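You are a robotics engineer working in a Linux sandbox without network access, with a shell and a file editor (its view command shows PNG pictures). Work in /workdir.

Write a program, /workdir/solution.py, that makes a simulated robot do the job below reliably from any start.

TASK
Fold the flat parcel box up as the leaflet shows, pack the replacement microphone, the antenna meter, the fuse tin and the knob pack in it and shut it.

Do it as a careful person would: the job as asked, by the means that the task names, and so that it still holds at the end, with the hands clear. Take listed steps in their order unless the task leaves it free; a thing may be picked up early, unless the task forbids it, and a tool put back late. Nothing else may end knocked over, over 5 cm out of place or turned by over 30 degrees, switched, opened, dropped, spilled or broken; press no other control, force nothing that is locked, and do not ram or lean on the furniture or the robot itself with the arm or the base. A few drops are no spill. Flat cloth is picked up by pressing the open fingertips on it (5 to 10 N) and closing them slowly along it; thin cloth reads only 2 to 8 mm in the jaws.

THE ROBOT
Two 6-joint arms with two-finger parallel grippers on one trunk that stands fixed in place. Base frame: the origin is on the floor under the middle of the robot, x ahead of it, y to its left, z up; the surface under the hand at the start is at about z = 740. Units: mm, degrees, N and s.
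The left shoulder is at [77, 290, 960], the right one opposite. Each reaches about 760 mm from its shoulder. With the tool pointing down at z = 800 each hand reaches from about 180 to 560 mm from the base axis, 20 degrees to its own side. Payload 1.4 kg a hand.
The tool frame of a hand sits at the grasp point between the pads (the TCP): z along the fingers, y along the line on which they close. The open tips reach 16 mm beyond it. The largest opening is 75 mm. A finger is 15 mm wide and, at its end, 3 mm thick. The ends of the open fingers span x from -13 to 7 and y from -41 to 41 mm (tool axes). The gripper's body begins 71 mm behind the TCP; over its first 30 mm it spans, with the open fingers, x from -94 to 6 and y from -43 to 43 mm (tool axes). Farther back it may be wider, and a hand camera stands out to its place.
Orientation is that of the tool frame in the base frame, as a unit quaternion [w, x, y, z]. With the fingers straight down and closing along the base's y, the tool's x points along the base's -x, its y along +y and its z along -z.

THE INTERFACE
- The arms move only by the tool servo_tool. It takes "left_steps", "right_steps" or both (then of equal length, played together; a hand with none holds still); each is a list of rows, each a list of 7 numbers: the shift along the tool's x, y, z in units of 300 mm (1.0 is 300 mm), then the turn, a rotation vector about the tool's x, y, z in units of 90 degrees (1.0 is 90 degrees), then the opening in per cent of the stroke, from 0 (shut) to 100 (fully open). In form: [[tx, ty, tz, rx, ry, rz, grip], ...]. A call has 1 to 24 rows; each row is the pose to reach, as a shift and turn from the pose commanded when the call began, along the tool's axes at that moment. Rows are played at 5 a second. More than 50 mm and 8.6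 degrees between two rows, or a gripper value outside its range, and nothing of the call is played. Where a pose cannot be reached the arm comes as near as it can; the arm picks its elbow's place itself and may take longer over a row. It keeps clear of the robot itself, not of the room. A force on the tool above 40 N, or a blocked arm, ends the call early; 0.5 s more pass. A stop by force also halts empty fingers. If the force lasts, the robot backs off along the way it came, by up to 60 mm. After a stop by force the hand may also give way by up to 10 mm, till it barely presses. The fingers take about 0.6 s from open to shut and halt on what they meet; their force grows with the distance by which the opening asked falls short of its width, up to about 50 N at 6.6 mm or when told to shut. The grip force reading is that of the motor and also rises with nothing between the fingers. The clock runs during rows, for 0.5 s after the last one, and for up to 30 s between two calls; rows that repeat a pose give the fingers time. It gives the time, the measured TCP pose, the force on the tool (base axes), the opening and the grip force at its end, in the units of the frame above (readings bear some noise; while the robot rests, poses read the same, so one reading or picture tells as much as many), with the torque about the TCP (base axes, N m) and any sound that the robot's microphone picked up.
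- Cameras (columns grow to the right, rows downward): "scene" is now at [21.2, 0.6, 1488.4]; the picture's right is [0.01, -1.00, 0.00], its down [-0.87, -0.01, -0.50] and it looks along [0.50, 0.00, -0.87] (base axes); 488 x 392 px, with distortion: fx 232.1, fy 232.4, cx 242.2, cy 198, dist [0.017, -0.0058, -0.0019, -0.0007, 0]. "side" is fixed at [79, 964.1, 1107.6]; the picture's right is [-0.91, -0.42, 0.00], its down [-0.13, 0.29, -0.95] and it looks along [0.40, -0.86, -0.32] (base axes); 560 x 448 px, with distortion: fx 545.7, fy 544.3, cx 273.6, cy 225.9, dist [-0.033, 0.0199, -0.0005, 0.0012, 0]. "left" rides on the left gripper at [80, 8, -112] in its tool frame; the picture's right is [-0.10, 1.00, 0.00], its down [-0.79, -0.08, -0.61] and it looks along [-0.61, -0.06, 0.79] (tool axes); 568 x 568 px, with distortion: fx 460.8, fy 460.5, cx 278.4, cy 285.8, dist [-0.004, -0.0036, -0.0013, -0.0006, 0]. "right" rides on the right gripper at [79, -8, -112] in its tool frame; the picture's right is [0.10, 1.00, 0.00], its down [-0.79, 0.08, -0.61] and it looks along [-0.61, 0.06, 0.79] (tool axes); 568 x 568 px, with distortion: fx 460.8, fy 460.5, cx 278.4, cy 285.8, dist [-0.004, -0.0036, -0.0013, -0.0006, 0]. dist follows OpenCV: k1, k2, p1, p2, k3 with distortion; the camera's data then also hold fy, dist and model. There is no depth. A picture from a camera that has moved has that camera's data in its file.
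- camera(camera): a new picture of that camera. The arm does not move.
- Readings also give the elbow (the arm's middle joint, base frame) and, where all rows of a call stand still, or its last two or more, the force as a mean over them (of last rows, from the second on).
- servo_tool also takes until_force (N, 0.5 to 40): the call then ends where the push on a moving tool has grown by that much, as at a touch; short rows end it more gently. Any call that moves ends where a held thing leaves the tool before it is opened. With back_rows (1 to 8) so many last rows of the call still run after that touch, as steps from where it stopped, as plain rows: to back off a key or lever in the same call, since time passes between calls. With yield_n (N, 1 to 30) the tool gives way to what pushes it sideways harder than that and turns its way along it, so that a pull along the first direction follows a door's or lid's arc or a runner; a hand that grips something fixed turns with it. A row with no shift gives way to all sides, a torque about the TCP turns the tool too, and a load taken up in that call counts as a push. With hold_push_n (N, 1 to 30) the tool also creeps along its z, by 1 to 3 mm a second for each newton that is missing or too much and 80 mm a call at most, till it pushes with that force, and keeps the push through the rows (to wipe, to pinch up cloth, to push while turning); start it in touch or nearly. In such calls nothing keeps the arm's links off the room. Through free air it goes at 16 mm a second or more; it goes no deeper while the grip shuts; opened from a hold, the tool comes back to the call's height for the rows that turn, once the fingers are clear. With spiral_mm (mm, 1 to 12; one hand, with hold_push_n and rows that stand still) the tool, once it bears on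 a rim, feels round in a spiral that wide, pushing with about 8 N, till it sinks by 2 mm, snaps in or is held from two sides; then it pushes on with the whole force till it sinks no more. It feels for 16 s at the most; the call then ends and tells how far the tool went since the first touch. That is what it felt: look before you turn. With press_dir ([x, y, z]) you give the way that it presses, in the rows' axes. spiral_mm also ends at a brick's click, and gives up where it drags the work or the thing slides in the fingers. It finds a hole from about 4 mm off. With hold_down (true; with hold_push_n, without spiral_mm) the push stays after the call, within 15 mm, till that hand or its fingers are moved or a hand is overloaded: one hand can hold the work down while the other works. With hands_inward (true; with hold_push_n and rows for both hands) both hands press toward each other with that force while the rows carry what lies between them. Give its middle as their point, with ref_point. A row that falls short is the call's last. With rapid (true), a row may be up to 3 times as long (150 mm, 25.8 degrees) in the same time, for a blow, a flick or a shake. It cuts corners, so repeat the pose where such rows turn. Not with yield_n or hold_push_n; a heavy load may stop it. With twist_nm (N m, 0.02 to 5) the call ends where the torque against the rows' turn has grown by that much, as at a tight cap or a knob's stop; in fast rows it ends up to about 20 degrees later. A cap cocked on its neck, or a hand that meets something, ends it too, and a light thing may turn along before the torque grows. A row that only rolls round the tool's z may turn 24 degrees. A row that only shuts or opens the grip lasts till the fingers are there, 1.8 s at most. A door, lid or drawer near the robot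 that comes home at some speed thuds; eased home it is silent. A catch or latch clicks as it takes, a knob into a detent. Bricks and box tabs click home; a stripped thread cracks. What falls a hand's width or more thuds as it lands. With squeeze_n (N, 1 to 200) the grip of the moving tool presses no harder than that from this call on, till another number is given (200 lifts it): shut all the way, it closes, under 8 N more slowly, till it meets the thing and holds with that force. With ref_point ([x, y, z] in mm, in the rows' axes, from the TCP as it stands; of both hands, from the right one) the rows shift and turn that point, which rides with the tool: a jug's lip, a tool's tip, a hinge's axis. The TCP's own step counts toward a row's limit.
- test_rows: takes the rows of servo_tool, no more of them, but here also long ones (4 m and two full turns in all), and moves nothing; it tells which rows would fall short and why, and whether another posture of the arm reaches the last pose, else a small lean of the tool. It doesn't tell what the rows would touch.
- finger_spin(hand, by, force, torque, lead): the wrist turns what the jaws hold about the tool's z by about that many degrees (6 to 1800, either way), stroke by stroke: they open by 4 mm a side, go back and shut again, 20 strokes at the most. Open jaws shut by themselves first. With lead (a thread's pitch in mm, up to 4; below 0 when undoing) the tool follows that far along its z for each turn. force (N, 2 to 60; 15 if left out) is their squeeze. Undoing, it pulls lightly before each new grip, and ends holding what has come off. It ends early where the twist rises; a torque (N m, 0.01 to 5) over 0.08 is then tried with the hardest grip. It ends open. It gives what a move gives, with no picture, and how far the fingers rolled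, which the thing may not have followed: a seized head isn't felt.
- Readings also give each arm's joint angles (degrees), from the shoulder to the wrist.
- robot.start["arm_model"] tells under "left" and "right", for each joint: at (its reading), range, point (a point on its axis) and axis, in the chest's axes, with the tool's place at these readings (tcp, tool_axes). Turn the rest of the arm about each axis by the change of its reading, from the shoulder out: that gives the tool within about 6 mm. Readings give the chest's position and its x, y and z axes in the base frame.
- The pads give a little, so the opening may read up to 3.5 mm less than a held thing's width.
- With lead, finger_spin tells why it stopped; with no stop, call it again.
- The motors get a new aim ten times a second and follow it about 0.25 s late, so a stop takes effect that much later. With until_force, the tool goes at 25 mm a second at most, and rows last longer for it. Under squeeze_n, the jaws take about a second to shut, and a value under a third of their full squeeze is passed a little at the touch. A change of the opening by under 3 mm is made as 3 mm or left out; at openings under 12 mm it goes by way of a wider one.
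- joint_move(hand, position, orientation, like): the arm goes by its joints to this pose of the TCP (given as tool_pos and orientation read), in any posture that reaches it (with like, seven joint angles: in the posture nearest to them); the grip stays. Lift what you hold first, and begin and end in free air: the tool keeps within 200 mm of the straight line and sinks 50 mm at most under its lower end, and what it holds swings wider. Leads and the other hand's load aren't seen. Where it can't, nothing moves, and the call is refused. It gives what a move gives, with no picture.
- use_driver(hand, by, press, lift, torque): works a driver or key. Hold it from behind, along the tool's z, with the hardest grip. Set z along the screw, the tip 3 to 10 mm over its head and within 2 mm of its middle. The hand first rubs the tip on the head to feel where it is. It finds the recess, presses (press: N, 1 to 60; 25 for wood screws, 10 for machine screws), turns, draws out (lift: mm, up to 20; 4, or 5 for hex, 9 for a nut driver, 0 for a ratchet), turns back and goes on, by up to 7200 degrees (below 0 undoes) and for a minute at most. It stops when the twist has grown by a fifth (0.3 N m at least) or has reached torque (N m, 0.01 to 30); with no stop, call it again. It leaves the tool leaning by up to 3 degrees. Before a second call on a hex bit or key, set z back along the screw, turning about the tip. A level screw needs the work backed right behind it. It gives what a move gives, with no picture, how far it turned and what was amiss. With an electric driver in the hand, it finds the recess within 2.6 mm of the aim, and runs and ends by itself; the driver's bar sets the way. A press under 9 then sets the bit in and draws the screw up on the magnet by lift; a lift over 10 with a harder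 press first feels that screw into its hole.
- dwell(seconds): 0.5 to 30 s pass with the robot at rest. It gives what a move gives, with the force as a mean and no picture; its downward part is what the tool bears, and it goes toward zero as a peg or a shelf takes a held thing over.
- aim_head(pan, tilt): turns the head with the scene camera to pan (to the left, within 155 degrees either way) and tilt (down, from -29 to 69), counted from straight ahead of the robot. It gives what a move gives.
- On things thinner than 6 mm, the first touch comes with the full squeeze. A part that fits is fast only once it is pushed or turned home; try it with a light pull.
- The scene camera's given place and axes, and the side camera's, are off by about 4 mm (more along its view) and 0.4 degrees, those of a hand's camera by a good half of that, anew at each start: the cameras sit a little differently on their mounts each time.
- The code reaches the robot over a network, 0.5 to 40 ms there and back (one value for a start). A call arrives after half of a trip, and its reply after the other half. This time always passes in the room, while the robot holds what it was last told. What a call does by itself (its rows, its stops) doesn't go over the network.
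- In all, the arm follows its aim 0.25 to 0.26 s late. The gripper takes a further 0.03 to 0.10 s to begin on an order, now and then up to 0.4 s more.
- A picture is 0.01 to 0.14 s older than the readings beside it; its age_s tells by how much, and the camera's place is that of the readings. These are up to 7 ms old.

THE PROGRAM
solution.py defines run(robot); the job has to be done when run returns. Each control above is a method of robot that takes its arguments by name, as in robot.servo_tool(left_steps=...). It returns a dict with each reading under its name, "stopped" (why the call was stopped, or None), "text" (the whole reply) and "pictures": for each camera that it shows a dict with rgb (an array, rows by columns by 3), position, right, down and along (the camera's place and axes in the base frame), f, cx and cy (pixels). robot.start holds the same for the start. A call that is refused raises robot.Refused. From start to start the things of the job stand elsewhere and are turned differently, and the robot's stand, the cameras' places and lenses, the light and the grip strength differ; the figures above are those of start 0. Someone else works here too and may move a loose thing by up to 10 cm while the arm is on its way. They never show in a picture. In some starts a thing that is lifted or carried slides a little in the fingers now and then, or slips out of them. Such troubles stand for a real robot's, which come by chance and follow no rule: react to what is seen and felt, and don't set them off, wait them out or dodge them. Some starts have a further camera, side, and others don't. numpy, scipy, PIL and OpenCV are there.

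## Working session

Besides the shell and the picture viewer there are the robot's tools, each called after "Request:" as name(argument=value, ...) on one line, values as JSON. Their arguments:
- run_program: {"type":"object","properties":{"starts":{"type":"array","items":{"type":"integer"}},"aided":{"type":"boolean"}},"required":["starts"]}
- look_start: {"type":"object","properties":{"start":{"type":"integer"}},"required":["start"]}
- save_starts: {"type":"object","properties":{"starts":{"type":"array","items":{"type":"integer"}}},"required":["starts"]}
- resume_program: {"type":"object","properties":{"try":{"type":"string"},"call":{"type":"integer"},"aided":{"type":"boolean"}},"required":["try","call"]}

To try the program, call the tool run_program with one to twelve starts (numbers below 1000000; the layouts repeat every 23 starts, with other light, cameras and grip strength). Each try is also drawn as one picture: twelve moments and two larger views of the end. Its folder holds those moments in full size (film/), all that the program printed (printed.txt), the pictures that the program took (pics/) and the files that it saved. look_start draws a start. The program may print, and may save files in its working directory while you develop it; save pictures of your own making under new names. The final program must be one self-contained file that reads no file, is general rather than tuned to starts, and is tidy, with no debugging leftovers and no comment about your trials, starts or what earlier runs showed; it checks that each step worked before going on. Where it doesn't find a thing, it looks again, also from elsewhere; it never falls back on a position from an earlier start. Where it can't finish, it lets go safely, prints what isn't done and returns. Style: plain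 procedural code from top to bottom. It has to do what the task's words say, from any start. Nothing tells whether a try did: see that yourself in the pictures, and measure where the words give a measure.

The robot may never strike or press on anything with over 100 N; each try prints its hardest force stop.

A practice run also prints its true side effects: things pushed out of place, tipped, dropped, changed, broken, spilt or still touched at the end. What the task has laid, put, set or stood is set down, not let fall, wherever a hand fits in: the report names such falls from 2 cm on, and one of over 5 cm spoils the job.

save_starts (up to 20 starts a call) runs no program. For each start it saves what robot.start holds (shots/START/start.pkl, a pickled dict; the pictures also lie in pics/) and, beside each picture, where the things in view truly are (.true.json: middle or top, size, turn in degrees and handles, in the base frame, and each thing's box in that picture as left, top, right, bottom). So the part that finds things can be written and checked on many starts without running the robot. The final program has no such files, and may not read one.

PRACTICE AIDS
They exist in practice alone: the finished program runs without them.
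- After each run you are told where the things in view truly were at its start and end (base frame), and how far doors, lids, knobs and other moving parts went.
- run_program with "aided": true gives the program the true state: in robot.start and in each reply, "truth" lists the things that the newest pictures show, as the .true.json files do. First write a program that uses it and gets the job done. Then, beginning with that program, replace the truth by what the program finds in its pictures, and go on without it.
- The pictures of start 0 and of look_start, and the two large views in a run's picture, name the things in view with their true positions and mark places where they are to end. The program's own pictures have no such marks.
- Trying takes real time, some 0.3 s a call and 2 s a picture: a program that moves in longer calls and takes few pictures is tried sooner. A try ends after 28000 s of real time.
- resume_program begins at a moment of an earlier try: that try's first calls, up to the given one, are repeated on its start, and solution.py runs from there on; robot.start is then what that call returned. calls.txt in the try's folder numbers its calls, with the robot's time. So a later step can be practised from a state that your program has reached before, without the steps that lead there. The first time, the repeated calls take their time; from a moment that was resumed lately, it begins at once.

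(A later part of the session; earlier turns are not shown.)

```bash
cd /workdir && cat src/cd_things.py src/d_survey.py
```

```text
# ---------------------------------------------------------------- the table, the leaflet and the things to pack

def oblong(start, end, half):
    return [(start, -half), (end, -half), (end, half), (start, half)]


# Each thing: its length, width and height, the outline of its body and that of a pale patch on its top.
ITEMS = {
    'fuse tin': ((58, 38, 18), oblong(-29, 29, 19), None),
    'knob pack': ((66, 40, 20), oblong(-33, 33, 20), None),
    'microphone': ((78, 48, 24), [(-38.5, -11), (-31, -18.2), (24, -22.5), (33, -18.5), (38.5, -10), (38.5, 10),
                                  (33, 18.5), (24, 22.5), (-31, 18.2), (-38.5, 11)], oblong(3, 29, 17)),
    'antenna meter': ((86, 44, 22), oblong(-35, 35, 22), oblong(0, 31, 18)),
}
DARK = ['microphone', 'antenna meter']


def find_table(picture):
    """The x of the table's near edge and the y of its right edge."""
    tint, (x, y) = np.log(picture['smooth'] + 8), S['box'][:2]
    xs, ys = np.arange(x - 120, x + 260, 3.), np.arange(y - 310, y - 670, -3.)
    olive = np.median(overhead(picture, tint[..., 1] - tint[..., 2], xs, ys), axis=0)
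    right = ys[gaussian_filter1d(olive, 3, order=1, mode='nearest').argmax()]
    xs, ys = np.arange(x - 90, 140, -3.), np.arange(right + 10, y - 170, 3.)
    slope = gaussian_filter1d(overhead(picture, tint, xs, ys), 1, axis=0, order=1)
    strength = np.linalg.norm(np.clip(0, *np.percentile(slope, (30, 70), axis=1)), axis=1)
    return xs[np.argmax(strength >= .3 * strength.max())], right


def find_leaflet(picture):
    """The two ends of the leaflet's foot, the right one first, or None."""
    xs, ys = np.arange(S['box'][0] + 100, 1000, 3.), np.arange(-250, 800, 3.)
    pale = overhead(picture, picture['smooth'].min(-1) * (picture['hidden'] == 0), xs, ys)
    white = cv2.morphologyEx((pale > .72 * np.percentile(pale, 97)).astype(np.uint8), cv2.MORPH_CLOSE, np.ones((5, 5)))
    count, labels, stats = cv2.connectedComponentsWithStats(white)[:3]
    if count < 2 or stats[1:, 4].max() < 1500:
        return None
    sheet = labels == 1 + stats[1:, 4].argmax()
    rim = np.c_[xs[sheet.argmax(0)], ys][sheet.any(0)]
    trials = [(np.abs(rim[:, 0] - x - slope * (rim[:, 1] - y)) < 5)
              for x, y in rim[::4] for slope in np.arange(-.4, .41, .02)]
    foot = rim[max(trials, key=np.sum)]
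    line = np.polyfit(foot[:, 1], foot[:, 0], 1)
    return np.array([[np.polyval(line, y), y] for y in (foot[0, 1], foot[-1, 1])])


def corners_of(name, pose, margin=0.):
    """The eight corners of a thing that lies on the table."""
    length, width, height = ITEMS[name][0]
    return to_room([[*corner, z] for z in (0, height)
                    for corner in oblong(-length / 2 - margin, length / 2 + margin, width / 2 + margin)], pose)


def blot(picture, mask, points):
    cv2.fillConvexPoly(mask, cv2.convexHull(np.round(project(picture, points)).astype(np.int32)), 1)


def box_shape(picture, margin=5):
    """Where the box is in a picture."""
    mask = np.zeros(picture['light'].shape, np.uint8)
    for R, shift, rim in zip(*panel_frames(S['box'], S['fold']), RIMS):
        blot(picture, mask, rim @ R.T + shift)
    return cv2.dilate(mask, np.ones((margin, margin)))


def colours(picture, name, skip):
    """The picture's colours against the table's, and how much each pixel has those of a thing."""
    tint = np.log(picture['smooth'] + 12)
    grey = (skip == 0) & (np.ptp(tint, axis=-1) < .3)
    tint -= np.median(tint[grey], axis=0) if grey.any() else 0
    red, green, blue = np.moveaxis(tint, -1, 0)
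    reds, yellows, cards = np.clip([(red - green - .35) / .3, (green - blue - .45) / .2, (red - blue - .3) / .15], 0, 1)
    dark = .4 * np.clip(np.abs(green) / .4, 0, 1) * (1 - cards) - cards
    hue = {'fuse tin': reds - yellows, 'knob pack': yellows - reds}.get(name, dark)
    return np.dstack([tint, hue * (1 - skip)]).astype(np.float32)


def rim_of(outline):
    """Points along a closed outline, with their outward normals."""
    points, normals = along_line(outline + outline[:1], 4)
    return points * [1, 1, 0], normals


def match_item(picture, name, centre, reach, yaws, skip, floor=0.):
    """The pose within reach of a place at which a thing's edges and colours best fit a picture, and how well."""
    (length, width, height), outline, patch = ITEMS[name]
    step = 1. if picture['name'] in SIDE else 2.
    count, border = 2 * int(reach / step) + 1, int(48 / step)
    span = (np.arange(count + 2 * border) - count // 2 - border) * step
    layers, bins = colours(picture, name, skip), np.radians(np.arange(0, 360, 15))
    edges, rises = {}, []
    for z in floor, floor + height:
        view = overhead(picture, layers, centre[0] + span, centre[1] + span, z)
        seen = overhead(picture, 1 - skip.astype(np.float32), centre[0] + span, centre[1] + span, z) > .99
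        down, right = (cv2.Sobel(view[..., :3], -1, axis, 1 - axis) / 4 for axis in (0, 1))
        slopes = [down * np.cos(angle) + right * np.sin(angle) for angle in bins[:12]]
        sizes = np.linalg.norm(slopes, axis=-1)
        contrast = np.maximum(sizes - .7 * np.roll(sizes, 6, 0), 0)
        edges[z] = np.where(seen, contrast / (contrast + .25), .08)
    rises = np.sign(np.sum(slopes, axis=-1)) * edges[z]

    def gather(images, points, normals):
        cells = np.round(points[:, :2] / step).astype(int) + border
        kinds = np.round(np.degrees(np.arctan2(normals[:, 1], normals[:, 0])) / 15).astype(int) % len(images)
        return sum(images[k][i:i + count, j:j + count] for k, (i, j) in zip(kinds, cells))

    eye = picture['camera'][0] - np.r_[centre[:2], TABLE]
    inside = np.array([[u, v, 0] for u in np.linspace(-.38, .38, 7) * length for v in np.linspace(-.35, .35, 4) * width])
    falls, best = np.r_[-rises, rises], (-np.inf, None)
    for yaw in yaws:
        R = rot(Z, yaw)
        points, normals = (part @ R.T for part in rim_of(outline))
        facing = ((eye - points) * normals).sum(1) > 0
        score = (gather(edges[z], points, normals) + gather(edges[floor], points[facing], normals[facing])) / (len(points) + facing.sum())
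        if patch:
            points, normals = (part @ R.T for part in rim_of(patch))
            score = .6 * score + .4 * gather(falls, points, normals) / len(points)
        score = score + .5 * gather([view[..., 3]], inside @ R.T, inside) / len(inside)
        cell = np.unravel_index(score.argmax(), score.shape)
        best = max(best, (score[cell], np.r_[centre[:2] + span[border:][list(cell)], yaw]), key=lambda pair: pair[0])
    return best[1], best[0]


def fit_item(picture, name, centre, reach, skip, floor=0.):
    pose, score = match_item(picture, name, centre, reach, range(0, 360 if name in DARK else 180, 6), skip, floor)
    return match_item(picture, name, pose, 6, pose[2] + np.arange(-5, 6), skip, floor)


def spot_items(picture, names):
    """Where the scene camera sees these things on the table."""
    near, right = S['table']
    inside = np.zeros(picture['light'].shape, np.uint8)
    blot(picture, inside, np.array([[x, y, TABLE + z] for x in (near - 8, 760) for y in (right - 8, 300) for z in (0, 20)]))
    skip = (1 - inside) | picture['hidden'] | box_shape(picture)
    blot(picture, skip, leaflet_points(15))
    clear, found = skip.copy(), {}
    for name in set(S['items']) - set(names):
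        blot(picture, skip, corners_of(name, S['items'][name], 4))
    for name in [name for name in ITEMS if name in names]:
        pose, score = fit_item(picture, name, np.array([(near + 740) / 2, right + 250]), 290, skip)
        print('   spot', name, pose, round(score, 2))
        if score > (.42 if name in DARK else .62):
            found[name] = pose
            blot(picture, skip, corners_of(name, pose, 4))
    if set(DARK) <= set(found):
        fits = {(name, at): fit_item(picture, name, found[at], 12, clear) for name in DARK for at in DARK}
        order = max(DARK, DARK[::-1], key=lambda order: sum(fits[pair][1] for pair in zip(DARK, order)))
        found.update({name: fits[name, at][0] for name, at in zip(DARK, order)})
    return found


def leaflet_points(margin=0.):
    """Points on the leaflet, which leans back from its foot."""
    a, b = np.c_[S['leaflet'], [TABLE, TABLE]]
    along = unit(b - a)
    slope = np.cross(along, Z) * np.cos(np.radians(55)) + Z * np.sin(np.radians(55))
    return np.vstack([np.linspace(a - margin * along, b + margin * along, 22) + s * slope
                      for s in np.linspace(-margin, 310 + margin, 16)])


# ---------------------------------------------------------------- keeping clear

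def spread_over(outline, step):
    """Points on and within an outline."""
    corners = np.array(outline, np.float32)
    rim = [np.linspace(a, b, int(np.linalg.norm(b - a) / step) + 1, endpoint=False)
           for a, b in zip(corners, np.roll(corners, -1, 0))]
    us, vs = (np.arange(low, high, step, dtype=float) for low, high in zip(corners.min(0), corners.max(0)))
    inside = [(u, v) for u in us for v in vs if cv2.pointPolygonTest(corners, (u, v), True) > step / 2]
    points = np.vstack(rim + [np.reshape(inside, (-1, 2))])
    return np.c_[points, np.zeros(len(points))]


SHEETS = [spread_over(panel[3], 10) for panel in PANELS.values()]
TOPS = {name: spread_over(oblong(-length / 2, length / 2, width / 2), 6) + height * Z
        for name, ((length, width, height), outline, patch) in ITEMS.items()}


def in_box(pose):
    """A thing's pose in the box's frame."""
    return np.r_[(heading().T @ np.r_[pose[:2] - S['box'][:2], 0])[:2], pose[2] - S['box'][2]]


def floor_under(pose):
    return 3. * (np.abs(in_box(pose)[:2]) < [96, 79]).all()


def obstacles(without=None):
    """Points on the box, the leaflet and the things to pack."""
    parts = [points @ R.T + shift for R, shift, points in zip(*panel_frames(S['box'], S['fold']), SHEETS)]
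    parts += [to_room(TOPS[name] + floor_under(pose) * Z, pose) for name, pose in S['items'].items() if name != without]
    points = np.vstack(parts + [leaflet_points()])
    return points[points[:, 2] > TABLE + 8]


def hand_room(p, R, gap, points):
    """The room between a hand, with its fingertips at p, and some points or the table."""
    x, y, z = ((points - p) @ R + TIP).T
    y = np.abs(y)
    thick, back = np.interp(-z, (-16, 20, 54), (3, 10, 24)), np.interp(-z, (-16, 20, 54), (-6, -36, -62))
    parts = [(z - 16, -72 - z, x - 6.5, .75 * (back - x), gap / 2 - y, y - gap / 2 - thick),
             (z + 75, -190 - z, x - 11, -98 - x, y - 47), (z + 94, -140 - z, x - 104, -x, y - 34)]
    hull = (HULL[HULL[:, 2] < 0] - TIP) @ R.T + p
    return min(min(np.max(part, axis=0).min() for part in parts), hull[:, 2].min() - TABLE - 4)


def stand_room(hand, q, gap=75):
    """The room between a hand, as it truly is and as it is read, and the slab that the arms stand on."""
    rings = [(-6, 3, 16), (-36, 10, -20), (-64, 18, -40), (-92, 26, -58), (-94, 43 - gap / 2, -100)]
    hull = [(x, s * (gap / 2 + y), z) for back, y, z in rings for x in (back, 7) for s in (-1, 1)]
    hull += [(98, s * 26, z) for s in (-1, 1) for z in (-105, -140)]
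    points = np.vstack([hull @ R.T + p for p, R in (true_pose(hand, q), forward(hand, q)[:2])])
    return np.linalg.norm(np.maximum(np.abs(points - [0, 0, 823]) - [160, 425, 37], 0), axis=1).min()


def room_at(hand, p, R, point=TIP, gap=75):
    """Degrees left at the joints, or millimetres to spare between the hand and the robot's stand, at a pose."""
    q, room = solve(hand, p - R @ point, R)
    return room if room < -10 else min(room, stand_room(hand, q, gap) - 14)


def clearance(hand, q, gap, things, other):
    """The room between an arm and the table, the things on it, the robot's stand and the other arm's balls."""
    middles, radii = balls(hand, q + ARM[hand]['offset'], gap)
    middles = middles + ARM[hand]['shift']
    arms = np.linalg.norm(middles[:, None] - other[0], axis=2) - radii[:, None] - other[1]
    return min((things.query(middles)[0] - radii).min(), (middles[:, 2] - radii).min() - TABLE - 15,
               stand_room(hand, q, gap), arms.min() + 5)


def travel(hand, p, R, gap=None, point=TIP):
    """Swing to a pose in free air, by the shortest of some ways that keeps clear of everything."""
    if ARM[hand]['adrift']:
        anchor(hand)
    start, goal = ARM[hand]['q'], nearest(hand, p, R, point)
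    ARM[hand].update(lead=(ARM[hand]['lead'] + FRICTION) / 2, sag=ARM[hand]['sag'] / 2)
    things, wide, known = cKDTree(obstacles()), max(opening(hand), gap or 0), {}
    idle, = set(SIDE) - {hand}
    middles, radii = balls(idle, ARM[idle]['q'] + ARM[idle]['offset'], opening(idle))

    def lifted(q):
        at, axes = true_pose(hand, q)
        ways = [(0, 35), (35, 0), (0, 80), (70, 30), (0, 140), (60, 110), (0, 210)]
        found = [solve(hand, at - back * axes[:, 2] + up * Z, axes)[0] for back, up in ways]
        return [q] + [np.clip(q, LIMITS[:, 0] + 3, LIMITS[:, 1] - 3) for q in found]

    def leg(a, b):
        key = (a.tobytes(), b.tobytes())
        if key not in known:
            count = int(np.abs((b - a) * [2, 2, 2, 1, 1, .5]).max() / 6) + 2
            known[key] = min(clearance(hand, q, wide, things, (middles + ARM[idle]['shift'], radii))
                             for q in np.linspace(a, b, count))
        return known[key]

    wanted = min(28., leg(start, start) - 1, leg(goal, goal) - 1)
    ways = [[start, a, b, goal] for a in lifted(start) for b in lifted(goal)]
    ways.sort(key=lambda stops: np.abs(np.diff(stops, axis=0)[:, :5]).sum())
    best = (-np.inf, None)
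    for stops in ways:
        room = min(leg(stops[0], stops[1]), leg(stops[2], stops[3]), wanted)
        if room > best[0]:
            far = np.abs(stops[1] - stops[2]).max() > 12
            room = min(room, leg(stops[1], stops[2]) - far * (28 - wanted))
            best = max(best, (room, stops), key=lambda pair: pair[0])
        if best[0] >= wanted:
            break
    if best[0] < min(wanted - 3, 10): print('   travel', hand, 'wanted %d got %d' % (wanted, best[0]))
    rows = []
    for a, b in zip(best[1][:-1], best[1][1:]):
        if a is not b:
            rows += sweep_joints(hand, b, None if a is start and b is not goal else gap)
            rows += rows[-1:] if b is not goal else []
    return play({hand: rows})


def leaning(hand, p, spin=0., pitch=0., roll=0.):
    """Tool axes at p: pointing down, pitched away from the shoulder, rolled and spun about the fingers."""
    azimuth = np.degrees(np.arctan2(p[1] - 300 * SIDE[hand], p[0] - 60))
    return rot(Z, azimuth) @ rot(Y, -pitch) @ rot(X, roll) @ rot(Z, spin) @ DOWN


def rest_pose(hand):
    p = np.array([250., 470 * SIDE[hand], 920])
    return p, leaning(hand, p)


def park(hand):
    if np.linalg.norm(where(hand) - rest_pose(hand)[0]) > 30:
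        travel(hand, *rest_pose(hand), 75)


def viewpoint(hand, target, spin, pitch, roll, distance=250):
    """A reachable tool pose, clear of everything, from which the hand's camera sees the target."""
    points = obstacles()
    for more in (0, 10, 20, 30, 40, -10):
        R = leaning(hand, target, spin, pitch + more, roll)
        for back in range(distance, distance + 130, 20):
            p = target - R @ (unit([-.42, 0, .91]) * back + [80, 0, -112] - TIP)
            low = p[2] - 38 * abs(R[2, 1])
            if low > TABLE + 60 and hand_room(p, R, 75, points) > 25 and room_at(hand, p, R) > 6:
                return p, R
    return None


# ---------------------------------------------------------------- looking round

def find_blank():
    """Find the flat box, the table's edges and the leaflet with the scene camera."""
    for pan in (15, 35, -5):
        call('aim_head', pan=pan, tilt=62)
        picture = photo('scene')
        pose, share = match_blank(picture, range(-90, 91, 3))
        if share > .5:
            for reach in (4, 3, 2):
                marks = blank_marks(picture, picture['camera'], pose, reach)
                pose = least_squares(lambda x: misfit(picture, picture['camera'], x, marks), pose,
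                                     loss='cauchy', f_scale=.4).x
            S['box'] = S['first seen'] = pose
            S.update(table=find_table(picture), leaflet=find_leaflet(picture), pan=pan)
            if S['leaflet'] is not None:
                return
    raise GiveUp('the flat box and its leaflet were not found')


def find_items(names):
    """Find these things with the scene camera, turning the head if need be."""
    for hand in SIDE:
        park(hand)
    before = {name: S['items'].pop(name) for name in names if name in S['items']}
    for pan in (S['pan'], S['pan'] - 25, S['pan'] - 45):
        call('aim_head', pan=pan, tilt=62)
        S['items'].update(spot_items(photo('scene'), [name for name in names if name not in S['items']]))
        if set(names) <= set(S['items']):
            break
    same = lambda a, b: a in before and b in S['items'] and np.linalg.norm((S['items'][b] - before[a])[:2]) < 22
    if set(DARK) <= set(names) & set(S['items']) and (same(*DARK) or same(*DARK[::-1])):
        S['items'].update(zip(DARK, [S['items'][name] for name in DARK[::-1]]))
    S['items'].update({name: before[name] for name in names if same(name, name)})
    call('aim_head', pan=S['pan'], tilt=62)
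    return set(names) <= set(S['items'])


VIEWS = {       # place looked at (u, v), then spin, pitch and roll of the hand
    'left': [(-40, 130, 0, 0, 0), (30, 140, -80, 0, 0), (-60, -70, -80, -20, 0), (40, -110, 0, 20, -25),
             (-40, -110, 80, 0, 0), (40, 110, 80, 35, 0), (40, 120, 0, 15, 25), (0, -120, 0, 0, 0),
             (0, 200, 40, 10, 0), (-20, -100, -40, 10, 0)],
    'right': [(0, -140, 0, 0, 0), (-40, -120, 75, 20, 0), (0, -90, 0, 45, 20), (30, -120, -75, 20, 0),
              (0, -120, 0, 25, -25), (-30, -110, 40, 45, -15), (-20, -130, -40, 10, 0), (0, -100, -30, 40, 0),
              (20, -130, 30, 15, 15)],
}


def learn_arms():
    """The readings are some degrees off: find the true joint angles from pictures of the flat blank."""
    views, done = [], []
    for hand in SIDE:
        count = 0
        for u, v, *angles in VIEWS[hand]:
            pose = viewpoint(hand, place(u, v, 0), *angles)
            if pose is None or count == 7:
                continue
            travel(hand, *pose, 75)
            settle(hand, within=3)
            picture = photo(hand)
            marks = fit_view(picture, S['box'])
            if marks:
                views.append((picture, marks))
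                count += 1
                error = calibrate(done + [hand], views)
        park(hand)
        print(hand, count, count and round(error, 2), ARM[hand]['offset'], ARM[hand]['shift'])
        if count < 4 or error > 2:
            return False
        done.append(hand)
    return True


def survey():
    play({hand: sweep_joints(hand, nearest(hand, *rest_pose(hand), TIP), 75) for hand in SIDE})
    for _ in range(3):
        find_blank()
        if learn_arms() and np.linalg.norm(match_blank(photo('scene'), [S['box'][2]])[0] - S['box']) < 15:
            return
        for arm in ARM.values():
            arm.update(offset=np.zeros(6), shift=np.zeros(3), mount=np.zeros(6))
    raise GiveUp('the arms could not be calibrated')


def look(camera, ranges=None, spread=5., picture=None):
    """Bring the box's pose and some of its creases' angles up to date. Tells whether the picture showed them."""
    picture, ranges = picture or photo(camera), ranges or {}
    for name, pose in S['items'].items():
        blot(picture, picture['hidden'], corners_of(name, pose, 3))
    for wide in (spread, 2.5 * spread):
        fit = fit_box(picture, S['box'], S['fold'], ranges, wide)
        seen(camera, fit, ranges)
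        if fit and fit['share'] > .55 and fit['count'] >= 25:
            sure = [name for name in ranges if fit['unsure'][name] < 3 and fit['shares'][name] > .4]
            S['box'] = fit['pose']
            S['fold'].update({name: fit['fold'][name] for name in sure})
            return len(sure) == len(ranges)
    return False


def inspect(hand, ranges):
    """Measure the box and some of its creases, from elsewhere if need be. Tells whether the hand stayed put."""
    if look(hand, ranges):
        return True
    index = NAMES.index(next(iter(ranges), 'base'))
    for spin, roll in (0, 0), (70, 0), (-70, 0), (0, 25), (0, -25):
        R, shift = (part[index] for part in panel_frames(S['box'], S['fold']))
        pose = viewpoint(hand, R @ SHEETS[index].mean(0) + shift, spin, 10, roll, 290)
        if pose and arm_gap({**{other: ARM[other]['q'] for other in SIDE}, hand: nearest(hand, *pose, TIP)},
                            dict.fromkeys(SIDE, 75)) > 15:
            travel(hand, *pose, 75)
            settle(hand, within=4)
            if look(hand, ranges, 10):
                return False
    park(hand)
    if not look('scene', ranges, 20):
        raise GiveUp('the box was lost from sight')
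    return False


def approach(hand, pose, back, gap, ranges):
    """Bring a hand to some way behind a pose on the box, and look from there where that pose truly is."""
    sure = False
    for _ in range(4):
        p, R = pose()
        travel(hand, p - back * R[:, 2], R, gap)
        settle(hand, within=3)
        if sure:
            break
        sure = not inspect(hand, ranges)
        if not sure and np.linalg.norm(pose()[0] - p) < 12:
            break
    return pose()
```

```bash
cd /workdir && cat src/e_fold.py
```

```text
# ---------------------------------------------------------------- working the card

def fingertip(R, toward, gap):
    """The tool point at the end of that finger which lies toward a direction."""
    return TIP + np.sign(R[:, 1] @ toward) * Y * gap / 2


def tilted(camera, toward=X, degrees=0.):
    """Tool axes with the camera on one side and the hand leaning over toward a level direction."""
    return rot(np.cross(Z, toward), degrees) @ frame(-Z, camera)


def springs_to(angle):
    """The angle at which a crease comes to rest after it was held at this one."""
    return .62 * angle - 6


def about(name, by):
    return {name: (S['fold'][name] - by, S['fold'][name] + by)}


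def let_go(hand, gap=36, back=50):
    """Open the fingers and draw them off along their length."""
    if ARM[hand]['force'].any():
        move(hand, (where(hand), None), rows=3)
    move(hand, (None, None), gap=gap, rest=1)
    p, R = true_pose(hand, ARM[hand]['q'])
    stops = [(p + R @ (TIP - d * Z), R) for d in range(5, back + 1, 5)]
    move(hand, (None, None), *[stop for stop in stops if room_at(hand, *stop) > -4][-1:], step=15)
    settle(hand, within=4)


def grab(hand, pose, gap, ranges, width=2.8, squeeze=22, back=55):
    """Take a wall or a panel by its faces."""
    for _ in range(3):
        p, R = approach(hand, pose, back, gap, ranges)
        move(hand, (p - (back - 12) * R[:, 2], R), (p, R), step=12)
        settle(hand, within=2)
        st(hand, 'around')
        if np.linalg.norm(where(hand) - p) < 9:
            move(hand, (None, None), gap=0, squeeze=squeeze, rest=4)
            st(hand, 'gripped')
            if abs(opening(hand) - width) < 1.6:
                return
        let_go(hand, gap, back)
    raise GiveUp('the card could not be taken')


def touch_down(hand, p, press, point=TIP, along=-Z):
    """Lower a tool point slowly onto a surface at about p and press on it. Gives the place where it rests."""
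    move(hand, (p + 5 * Z, None), point=point, step=3)
    move(hand, (p - 3 * Z, None), point=point, step=1.5, force=-press / 3 * Z)
    p = np.r_[p[:2], where(hand, point)[2]]
    move(hand, (p, None), point=point, force=press * along, rows=5)
    return p


def hold_down(hand, pose, press=20):
    """Pin the card to the table with the shut fingers."""
    p, R = pose()
    travel(hand, p + 45 * Z, R, 0)
    settle(hand, within=3)
    look(hand)
    p, R = pose()
    move(hand, (p + 14 * Z, R), step=15)
    settle(hand, within=2)
    touch_down(hand, p + 3 * Z, press)
    st(hand, 'hold')


def lift_off(hand):
    move(hand, (where(hand), None), rows=3)
    move(hand, (where(hand) + 40 * Z, None), step=15)


PINCHES = [(16, 10, -4), (20, 13, -5.5), (20, 11, -3), (24, 15, -4.5)]      # press, squeeze and the hand's first tilt


def roll_up(foot, rolled, inner, now, hold):
    """Roll the pinching left hand about its pressing fingertip and back. Gives the panel's likely angle."""
    hand, point = 'left', inner(opening('left'))
    most = max(roll for roll in range(45) if roll == 0 or room_at(hand, foot, rolled(roll), point) > 1)
    move(hand, (foot, rolled(most)), point=point, angle=2.5, rest=10, **hold)
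    st(hand, 'roll %d' % most, inner(opening(hand)))
    if opening(hand) < 30:
        return now
    move(hand, (foot, rolled(max(0, springs_to(most) - .38 * now))), point=inner(opening(hand)), angle=5, **hold)
    return springs_to(now + most) - 4


def pinch_up(name, spot, out, camera, length, enough, back=0, slant=0.):
    """Raise a flat panel: one fingertip presses beside its crease, the other takes its edge, and the hand rolls."""
    hand = 'left'
    rolled = lambda roll: rot(np.cross(way(*out), Z), roll) @ tilted(way(*camera), way(*camera), back)
    inner = lambda gap: fingertip(rolled(0), -way(*out), gap)
    above = lambda: (place(*spot) + 32.5 * way(*out), rolled(-2.5))
    for attempt in range(10):
        approach(hand, above, 62, 75, {name: (-4, min(75, S['fold'][name] + 32))})
        now = S['fold'][name]
        if now >= enough:
            return
        press, squeeze, tilt = PINCHES[attempt % len(PINCHES)] if now < 8 else (11, 8, -2.5)
        width = length * np.cos(np.radians(now)) + 1.5 * np.sin(np.radians(now))
        gap = min(75., width + 13)
        foot = place(*spot) - 5 * way(*out) + 3 * Z
        move(hand, (foot + (now + 18) * Z, rolled(tilt)), (foot + 11 * Z, None), point=inner(gap), gap=gap, step=15)
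        settle(hand, inner(gap))
        hold = dict(force=-press * (Z + slant * way(*out)))
        foot = touch_down(hand, foot, press, inner(gap), hold['force'] / press) + 2 * way(*out)
        st(hand, 'press', inner(gap))
        rows = []
        for gap in np.linspace(gap, width + 2, max(2, int((gap - width - 2) / 3.2) + 1))[1:]:
            rows += plan(hand, [(foot, None)], point=inner(gap), gap=gap, rows=2, **hold)
        play({hand: rows}, squeeze_n=200)
        move(hand, (None, None), point=inner(gap), gap=0, squeeze=squeeze, rest=2, **hold)
        st(hand, 'sq', inner(opening(hand)))
        if opening(hand) > width - 12:
            S['fold'][name] = max(now, roll_up(foot, rolled, inner, now, hold))
        if opening(hand) < 30:
            lift_off(hand)
        else:
            move(hand, (foot + 3 * Z, None), point=inner(75), gap=75, rest=2)
            foot = foot - 3 * way(*out)
            move(hand, (foot + 8 * Z, rolled(0)), (foot + 60 * Z, None), point=inner(75))
    raise GiveUp('the %s could not be raised' % name)


# ---------------------------------------------------------------- the side walls and their ears

ENDS = {-1: 'near', 1: 'far'}
SIDE_GRIPS = [(w, v) for w in (-1, 1) for v in (20, 0, 40, -20, -40)]      # the camera's side, the place on the wall
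PIN = (0, -125, 0, 36)


def pin_pose(u, v, azimuth, lean, pose=None):
    toward = rot(Z, azimuth) @ -heading(pose)[:, 1]
    return to_room([u, v, 0], pose), tilted(toward, toward, lean)


def grip_room(stops, others, gap=75):
    """The least room that the left arm has at these poses, with the right arm at any of the other joint readings."""
    room = min(room_at('left', *stop, gap=gap) for stop in stops)
    return room if room < 0 else min(room, *((arm_gap(dict(left=solve('left', p - R @ TIP, R)[0], right=other), dict(
        left=gap, right=0)) - 10) / 2 for p, R in stops for other in others))


def pinch_room(e, grip):
    camera = way(0, grip[0], 0)
    stops = [(place(e * u, grip[1], z), tilted(camera, way(-e, 0, 0), roll))
             for u, z, roll in ((134, 0, -3), (130, 62, -3), (118, 22, 40))]
    return grip_room(stops, [ARM['right']['q']])


def pinch_side(e, angle):
    name, (w, v) = ENDS[e] + ' side', max(SIDE_GRIPS, key=lambda grip: min(pinch_room(e, grip), 10))
    if S['fold'][name] < angle:
        pinch_up(name, (96.5 * e, v, 0), (e, 0, 0), (0, w, 0), 61, angle,
                 slant=np.interp(place(96.5 * e, v, 0)[0], (295, 345), (.33, 0)))


def side_pose(e, grip, angle=90., aside=-1.5, pose=None):
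    """The upright tool's pose beside a side wall's edge, with the fingertips 19 mm below that edge."""
    a = np.radians(angle)
    return (to_room([e * (96.5 + 61 * np.cos(a) + 1.5 * np.sin(a) + aside), grip[1], 61 * np.sin(a) - 17.5], pose),
            tilted(grip[0] * heading(pose)[:, 1]))


def take_side(e, grip):
    """Straddle a side wall that stands ajar and close the fingers along its arc, till it is upright between them."""
    hand, name = 'left', ENDS[e] + ' side'
    span = lambda angle: (19 * np.cos(np.radians(angle)) + 3) / np.sin(np.radians(angle))
    around = lambda: side_pose(e, grip, max(27, S['fold'][name]), -span(max(27, S['fold'][name])) / 2)
    p, R = approach(hand, around, 55, 70, about(name, 16))
    now = max(27, S['fold'][name])
    move(hand, (p + 32 * Z, R), gap=min(70, span(now) + 26), step=12)
    settle(hand, within=2)
    move(hand, (p, R), step=8, rest=1)
    st(hand, 'around')
    if np.linalg.norm(where(hand) - p) < 7:
        rows = plan(hand, [(p, R)], gap=span(now), rows=3)
        for angle in np.linspace(now, 75, 7)[1:]:
            rows += plan(hand, [side_pose(e, grip, angle, -span(angle) / 2)], gap=max(12, span(angle)), rows=2)
        play({hand: rows}, squeeze_n=200)
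        move(hand, side_pose(e, grip), gap=0, squeeze=25, rows=3, rest=3)
        st(hand, 'gripped')


def slide_blank():
    """Take the blank by a side wall, slide it to where both hands reach all of it, and pin it there."""
    hand = 'left'
    e = max(ENDS, key=lambda e: min(6, max(pinch_room(e, grip) for grip in SIDE_GRIPS)))
    name, pin = ENDS[e] + ' side', pin_pose(*PIN, S['work'])
    pinning = [solve('right', pin[0] + z * Z - pin[1] @ TIP, pin[1])[0] for z in (0, 45)]
    path = lambda grip: [side_pose(e, grip, pose=S['box'] + (S['work'] - S['box']) * share) for share in np.linspace(0, 1, 7)]
    held = lambda: abs(opening(hand) - 2.8) < 1.6
    for _ in range(8):
        if not held():
            pinch_side(e, 27)
            grip = max(SIDE_GRIPS, key=lambda grip: min(10, grip_room(path(grip)[-1:], pinning, 50), *(
                room_at(hand, *stop) for stop in path(grip) + [side_pose(e, grip, 30, -20)])))
            take_side(e, grip)
        if held():
            S['fold'][name] = 88
            S['box'] = S['box'] + np.r_[(where(hand) - path(grip)[0][0])[:2], 0]
            look(hand, spread=8)
            if (np.abs(S['box'] - S['work']) < [3.5, 7, 2.5]).all():
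                break
            stops, slip = path(grip), where(hand) - path(grip)[0][0]
            move(hand, *[(p + slip + 5 * Z, R) for p, R in stops], step=10, angle=2.5)
            settle(hand, within=2)
            move(hand, (stops[-1][0] + slip + Z, None), rest=1)
            S['box'] = S['work'].copy()
            st(hand, 'carried')
        if not held():
            S['fold'][name] = min(S['fold'][name], 46)
            let_go(hand, 75)
            inspect(hand, {name: (0, 70)})
    if not held() or (np.abs(S['box'] - S['work']) > [8, 15, 5]).any():
        raise GiveUp('the blank could not be brought within reach')
    hold_down('right', lambda: pin_pose(*PIN))
    move(hand, (where(hand) + way(8 * e, 0, 0), None), gap=75, rows=4, rest=1)
    S['fold'][name] = 50
    let_go(hand, 75)


def sweep_side(e, most, v=20):
    """With the blank held down, draw a side wall up and over with the pad of the outer finger."""
    hand, name = 'left', ENDS[e] + ' side'
    axes = lambda: tilted(way(0, -1, 0), way(0, 1, 0), 12)
    pad = fingertip(axes(), way(e, 0, 0), 75)

    def tip(angle, wide=0., back=0.):
        c, s = np.cos(np.radians(angle)), np.sin(np.radians(angle))
        if angle < 90:
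            return place(e * (96.5 + 61 * c + 1.5 * s + wide), v, max(6., 61 * s - 18)) - back * axes()[:, 2], axes()
        return place(e * (96.5 + 43 * c + 1.5 * s + wide), v, 43 * s - 1.5 * c + 1.5), axes()

    def normal(angle):
        slope = np.radians(max(angle, 90))
        return way(-e * np.sin(slope), 0, np.cos(slope))

    approach(hand, lambda: (tip(S['fold'][name], 11)[0] + axes() @ (TIP - pad), axes()), 52, 75, about(name, 14))
    now = S['fold'][name]
    move(hand, tip(now, 11, 30), point=pad, step=12)
    settle(hand, pad, 2)
    move(hand, tip(now, 11), point=pad, step=8, rest=1)
    st(hand, 'behind', pad)
    move(hand, tip(now), point=pad, step=3, force=3.5 * normal(now), rest=1)
    for angle in np.linspace(now, 90, int(abs(90 - now) / 18) + 2)[1:]:
        steer(hand, tip(angle), point=pad, step=5, most=8)
    st(hand, 'upright', pad)
    play({hand: sum((plan(hand, [tip(angle)], pad, force=3.8 * normal(angle)) for angle in np.arange(most, 90, -5)[::-1]), [])})
    for force in np.arange(4.5, 11, 1.2):
        u, _, z = heading().T @ (where(hand, pad) - place(96.5 * e, v, 0))
        if np.degrees(np.arctan2(z + 2, e * u)) > most:
            break
        move(hand, (None, None), point=pad, force=force * normal(most), rest=1)
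    call('dwell', seconds=6)
    st(hand, 'waited %.1f' % force, pad)
    move(hand, *[tip(angle) for angle in np.linspace(most, 80, 11)[1:]], tip(80, 8), point=pad)
    move(hand, (tip(80, 8)[0] + 50 * Z, None), point=pad)
    settle(hand, within=4)
    S['fold'][name] = springs_to(most)
    inspect(hand, {name: (now - 15, 105)})


def fold_sides():
    slide_blank()
    for e in sorted(ENDS, key=lambda e: -S['fold'][ENDS[e] + ' side']):
        for most in (148, 151, 154, 156, None):
            if S['fold'][ENDS[e] + ' side'] > 80:
                break
            if most is None:
                raise GiveUp('a side wall does not stay up')
            pinch_side(e, 25)
            sweep_side(e, most)


def ear_pose(e, w, angle, side=87, up=44, out=38):
    """The tool's pose with an ear between its fingers."""
    s, a = np.radians([side, angle])
    crease = way(e * np.cos(s), 0, np.sin(s))
    along = way(0, w, 0) * np.cos(a) + way(-e * np.sin(s), 0, np.cos(s)) * np.sin(a)
    return place(e * 96.5, w * 75.8, 1.5) + up * crease + out * along, frame(-crease, e * along)


def fold_ear(e, w):
    hand, name = 'left', '%s %s ear' % (ENDS[e], 'front' if w < 0 else 'back')
    pose = lambda: (ear_pose(e, w, S['fold'][name], S['fold'][ENDS[e] + ' side'])[0], ear_pose(e, w, S['fold'][name])[1])
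    for most in (152, 156, 158):
        grab(hand, pose, 44, about(name, 25), squeeze=20, back=50)
        move(hand, *[ear_pose(e, w, angle) for angle in np.linspace(S['fold'][name], most, 22)])
        call('dwell', seconds=4)
        st(hand, 'waited')
        S['fold'][name] = springs_to(most)
        move(hand, *[ear_pose(e, w, angle) for angle in np.linspace(most, S['fold'][name], 9)[1:]])
        let_go(hand, 30)
        inspect(hand, {name: (20, 120)})
        if S['fold'][name] > 76:
            return
    raise GiveUp('the %s does not stay in' % name)


def fold_ears():
    for ears, pin in ([(-1, -1)], (80, -197, 20, 37)), ([(1, -1), (-1, 1), (1, 1)], (-45, -192, -30, 36)):
        park('left')
        lift_off('right')
        hold_down('right', lambda: pin_pose(*pin))
        for e, w in ears:
            fold_ear(e, w)
    lift_off('right')
    park('right')


# ---------------------------------------------------------------- the double front wall

# The outer fingertip's way (v and height) and the hand's lean, as the front wall is raised and the inner one rolled in.
ROLL = [(-142, 33, 54), (-129, 38, 54), (-116, 41, 54), (-104, 43, 54), (-94, 45, 52), (-86, 46, 48), (-81, 47, 44),
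        (-81, 47, 36), (-81, 46, 28), (-81, 43, 20), (-81, 38, 10), (-81, 31, 4), (-81, 22, 0), (-81, 13, 0), (-81, 6, 0)]
FRONT_RANGES = {'front': (0, 95), 'inner': (-55, 95)}


def front_pose(v, z, lean, u=-10, pitch=15):
    return place(u, v, z), rot(way(0, 1, 0), -pitch) @ tilted(way(-1, 0, 0), way(0, -1, 0), lean)


def lift_front():
    """The left hand tips the box by a side wall, so that a right finger gets under the front and bends it up."""
    hand, axes = 'right', lambda: tilted(way(-1, 0, 0), way(0, -1, 0), 50)
    pad = fingertip(axes(), way(0, -1, 0), 46)
    under = lambda v, z: (place(-42, v, z), axes())
    for height in 36, 42, 48:
        grab('left', lambda: side_pose(-1, (1, 25)), 44, {}, squeeze=30)
        approach(hand, lambda: (under(-226, 8)[0] + axes() @ (TIP - pad) + 25 * Z, axes()), 20, 46, {})
        wall = where('left')
        move('left', (wall + height * Z, None), step=8, rest=1)
        st('left', 'tipped')
        move(hand, under(-226, 8), point=pad, step=12)
        settle(hand, pad, 2)
        move(hand, under(-184, 7), point=pad, step=6)
        st(hand, 'under', pad)
        move('left', (wall, None), step=6)
        move('left', (None, None), force=-18 * Z, rows=3)
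        st('left', 'down')
        move(hand, under(-181, 42), under(-166, 74), point=pad, step=5, force=way(0, .5, 1.2))
        st(hand, 'mid', pad)
        move(hand, under(-144, 93), under(-122, 103), point=pad, step=5, force=way(0, 1.4, .6))
        call('dwell', seconds=3)
        st(hand, 'lifted', pad)
        move(hand, under(-144, 93), under(-170, 70), under(-215, 75), point=pad, step=10)
        let_go('left', 40)
        S['fold']['front'] = 35
        inspect(hand, {'front': (-3, 55)})
        if S['fold']['front'] > 25:
            return
    raise GiveUp('the front wall could not be raised')


def crease_top():
    """Clamp the inner wall and the narrow top together, so that rolling the hand breaks the crease below them."""
    hand, pose = 'right', lambda **angles: on_panel('top', [-25, -143.8, 0], [.42, .91, 0], -X, **angles)
    grab(hand, pose, 34, about('front', 25), squeeze=25, back=80)
    start = np.array([S['fold']['front'], S['fold']['top'] + S['fold']['inner']])
    for front, top in np.linspace(start, (4, 113), 8)[1:]:
        steer(hand, pose(front=front, top=top), most=9, step=5, angle=3)
        st(hand, 'crease')
    call('dwell', seconds=4)
    for front, top in (20, 92), (36, 74), (50, 62), (50, 62):
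        steer(hand, pose(front=front, top=top), step=6)
    st(hand, 'back')
    move(hand, pose(front=32, top=62), step=6)
    S['fold'].update(front=28, top=60, inner=0)
    let_go(hand, 34, 80)


def roll_front():
    """The inner finger pushes the wall up and rolls it in; the outer one follows and backs it. Tells if it went well."""
    hand, gap = 'right', 42
    outer, inner = (fingertip(front_pose(0, 0, 0)[1], way(0, w, 0), gap) for w in (-1, 1))
    travel(hand, *front_pose(-205, 40, 54, pitch=20), gap, outer)
    settle(hand, within=3)
    move(hand, front_pose(-185, 13, 54, pitch=20), point=outer, step=10, squeeze=200)
    move(hand, front_pose(-106, 13, 54, pitch=20), point=outer, step=4, force=way(0, 2.3, 0))
    call('dwell', seconds=4)
    st(hand, 'raised', inner)
    move(hand, front_pose(-170, 15, 54, pitch=20), front_pose(-160, 28, 54, pitch=20), point=outer, step=8)
    st(hand, 'ready', outer)
    for v, z, lean in ROLL:
        p, R = front_pose(v, z, lean, pitch=20)
        steer(hand, (p + R @ (inner - outer), R), point=inner, step=4, angle=3, most=10)
        st(hand, 'roll %d %d' % (v, z), outer)
        _, v, z = heading().T @ (where(hand, outer) - place(0, 0, 0))
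        if z > 60 or v > -73:
            break
    return z < 30 and v < -73


def seat_front(clicks):
    """Squeeze the two walls together at their feet. Then, holding them lightly, rub the inner one down till it clicks."""
    hand, height = 'right', 6
    for press in 4, 14, 18, 22:
        move(hand, front_pose(-74, height, 0, pitch=20), gap=0, squeeze=200, rows=4, force=way(0, 1, -3), rest=6)
        st(hand, 'squeezed')
        together, p = 7 < opening(hand) < 11.5, where(hand)
        if opening(hand) <= 7:
            return
        for squeeze in 7, 8, 6:
            if together and S['clicks'] < clicks and S['read'][hand + '_gripper_force'] > 15:
                move(hand, (None, None), gap=0, squeeze=squeeze, rest=3)
        if together and S['clicks'] < clicks:
            move(hand, (p - press / 2 * Z, None), force=-press * Z, rows=4, rest=1)
            st(hand, 'rubbed')
        height, gap = (24, 15) if together else (6, 30)
        move(hand, (None, None), gap=gap, rest=2)
        if S['clicks'] >= clicks:
            return
        move(hand, front_pose(gap / 2 - 81, height, 0, pitch=20), force=way(0, 1, 0), rows=3)


def fold_front():
    hand = 'right'
    lift_front()
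    mark('lifted')
    hold_down('left', lambda: (place(0, 58, 0), tilted(way(0, 1, 0), way(0, 1, 0), 40)), 22)
    clicks = S['clicks'] + 2
    for _ in range(5):
        if S['fold']['top'] + S['fold']['inner'] < 30:
            crease_top()
        else:
            if roll_front():
                seat_front(clicks)
            let_go(hand, 42, 80)
            if S['clicks'] >= clicks:
                break
        travel(hand, *front_pose(-175, 105, 25), 42)
        settle(hand, within=4)
        inspect(hand, FRONT_RANGES)
    else:
        raise GiveUp('the tabs of the front wall did not click home')
    S['fold'].update(front=90, top=81, inner=99)
    lift_off('left')
```

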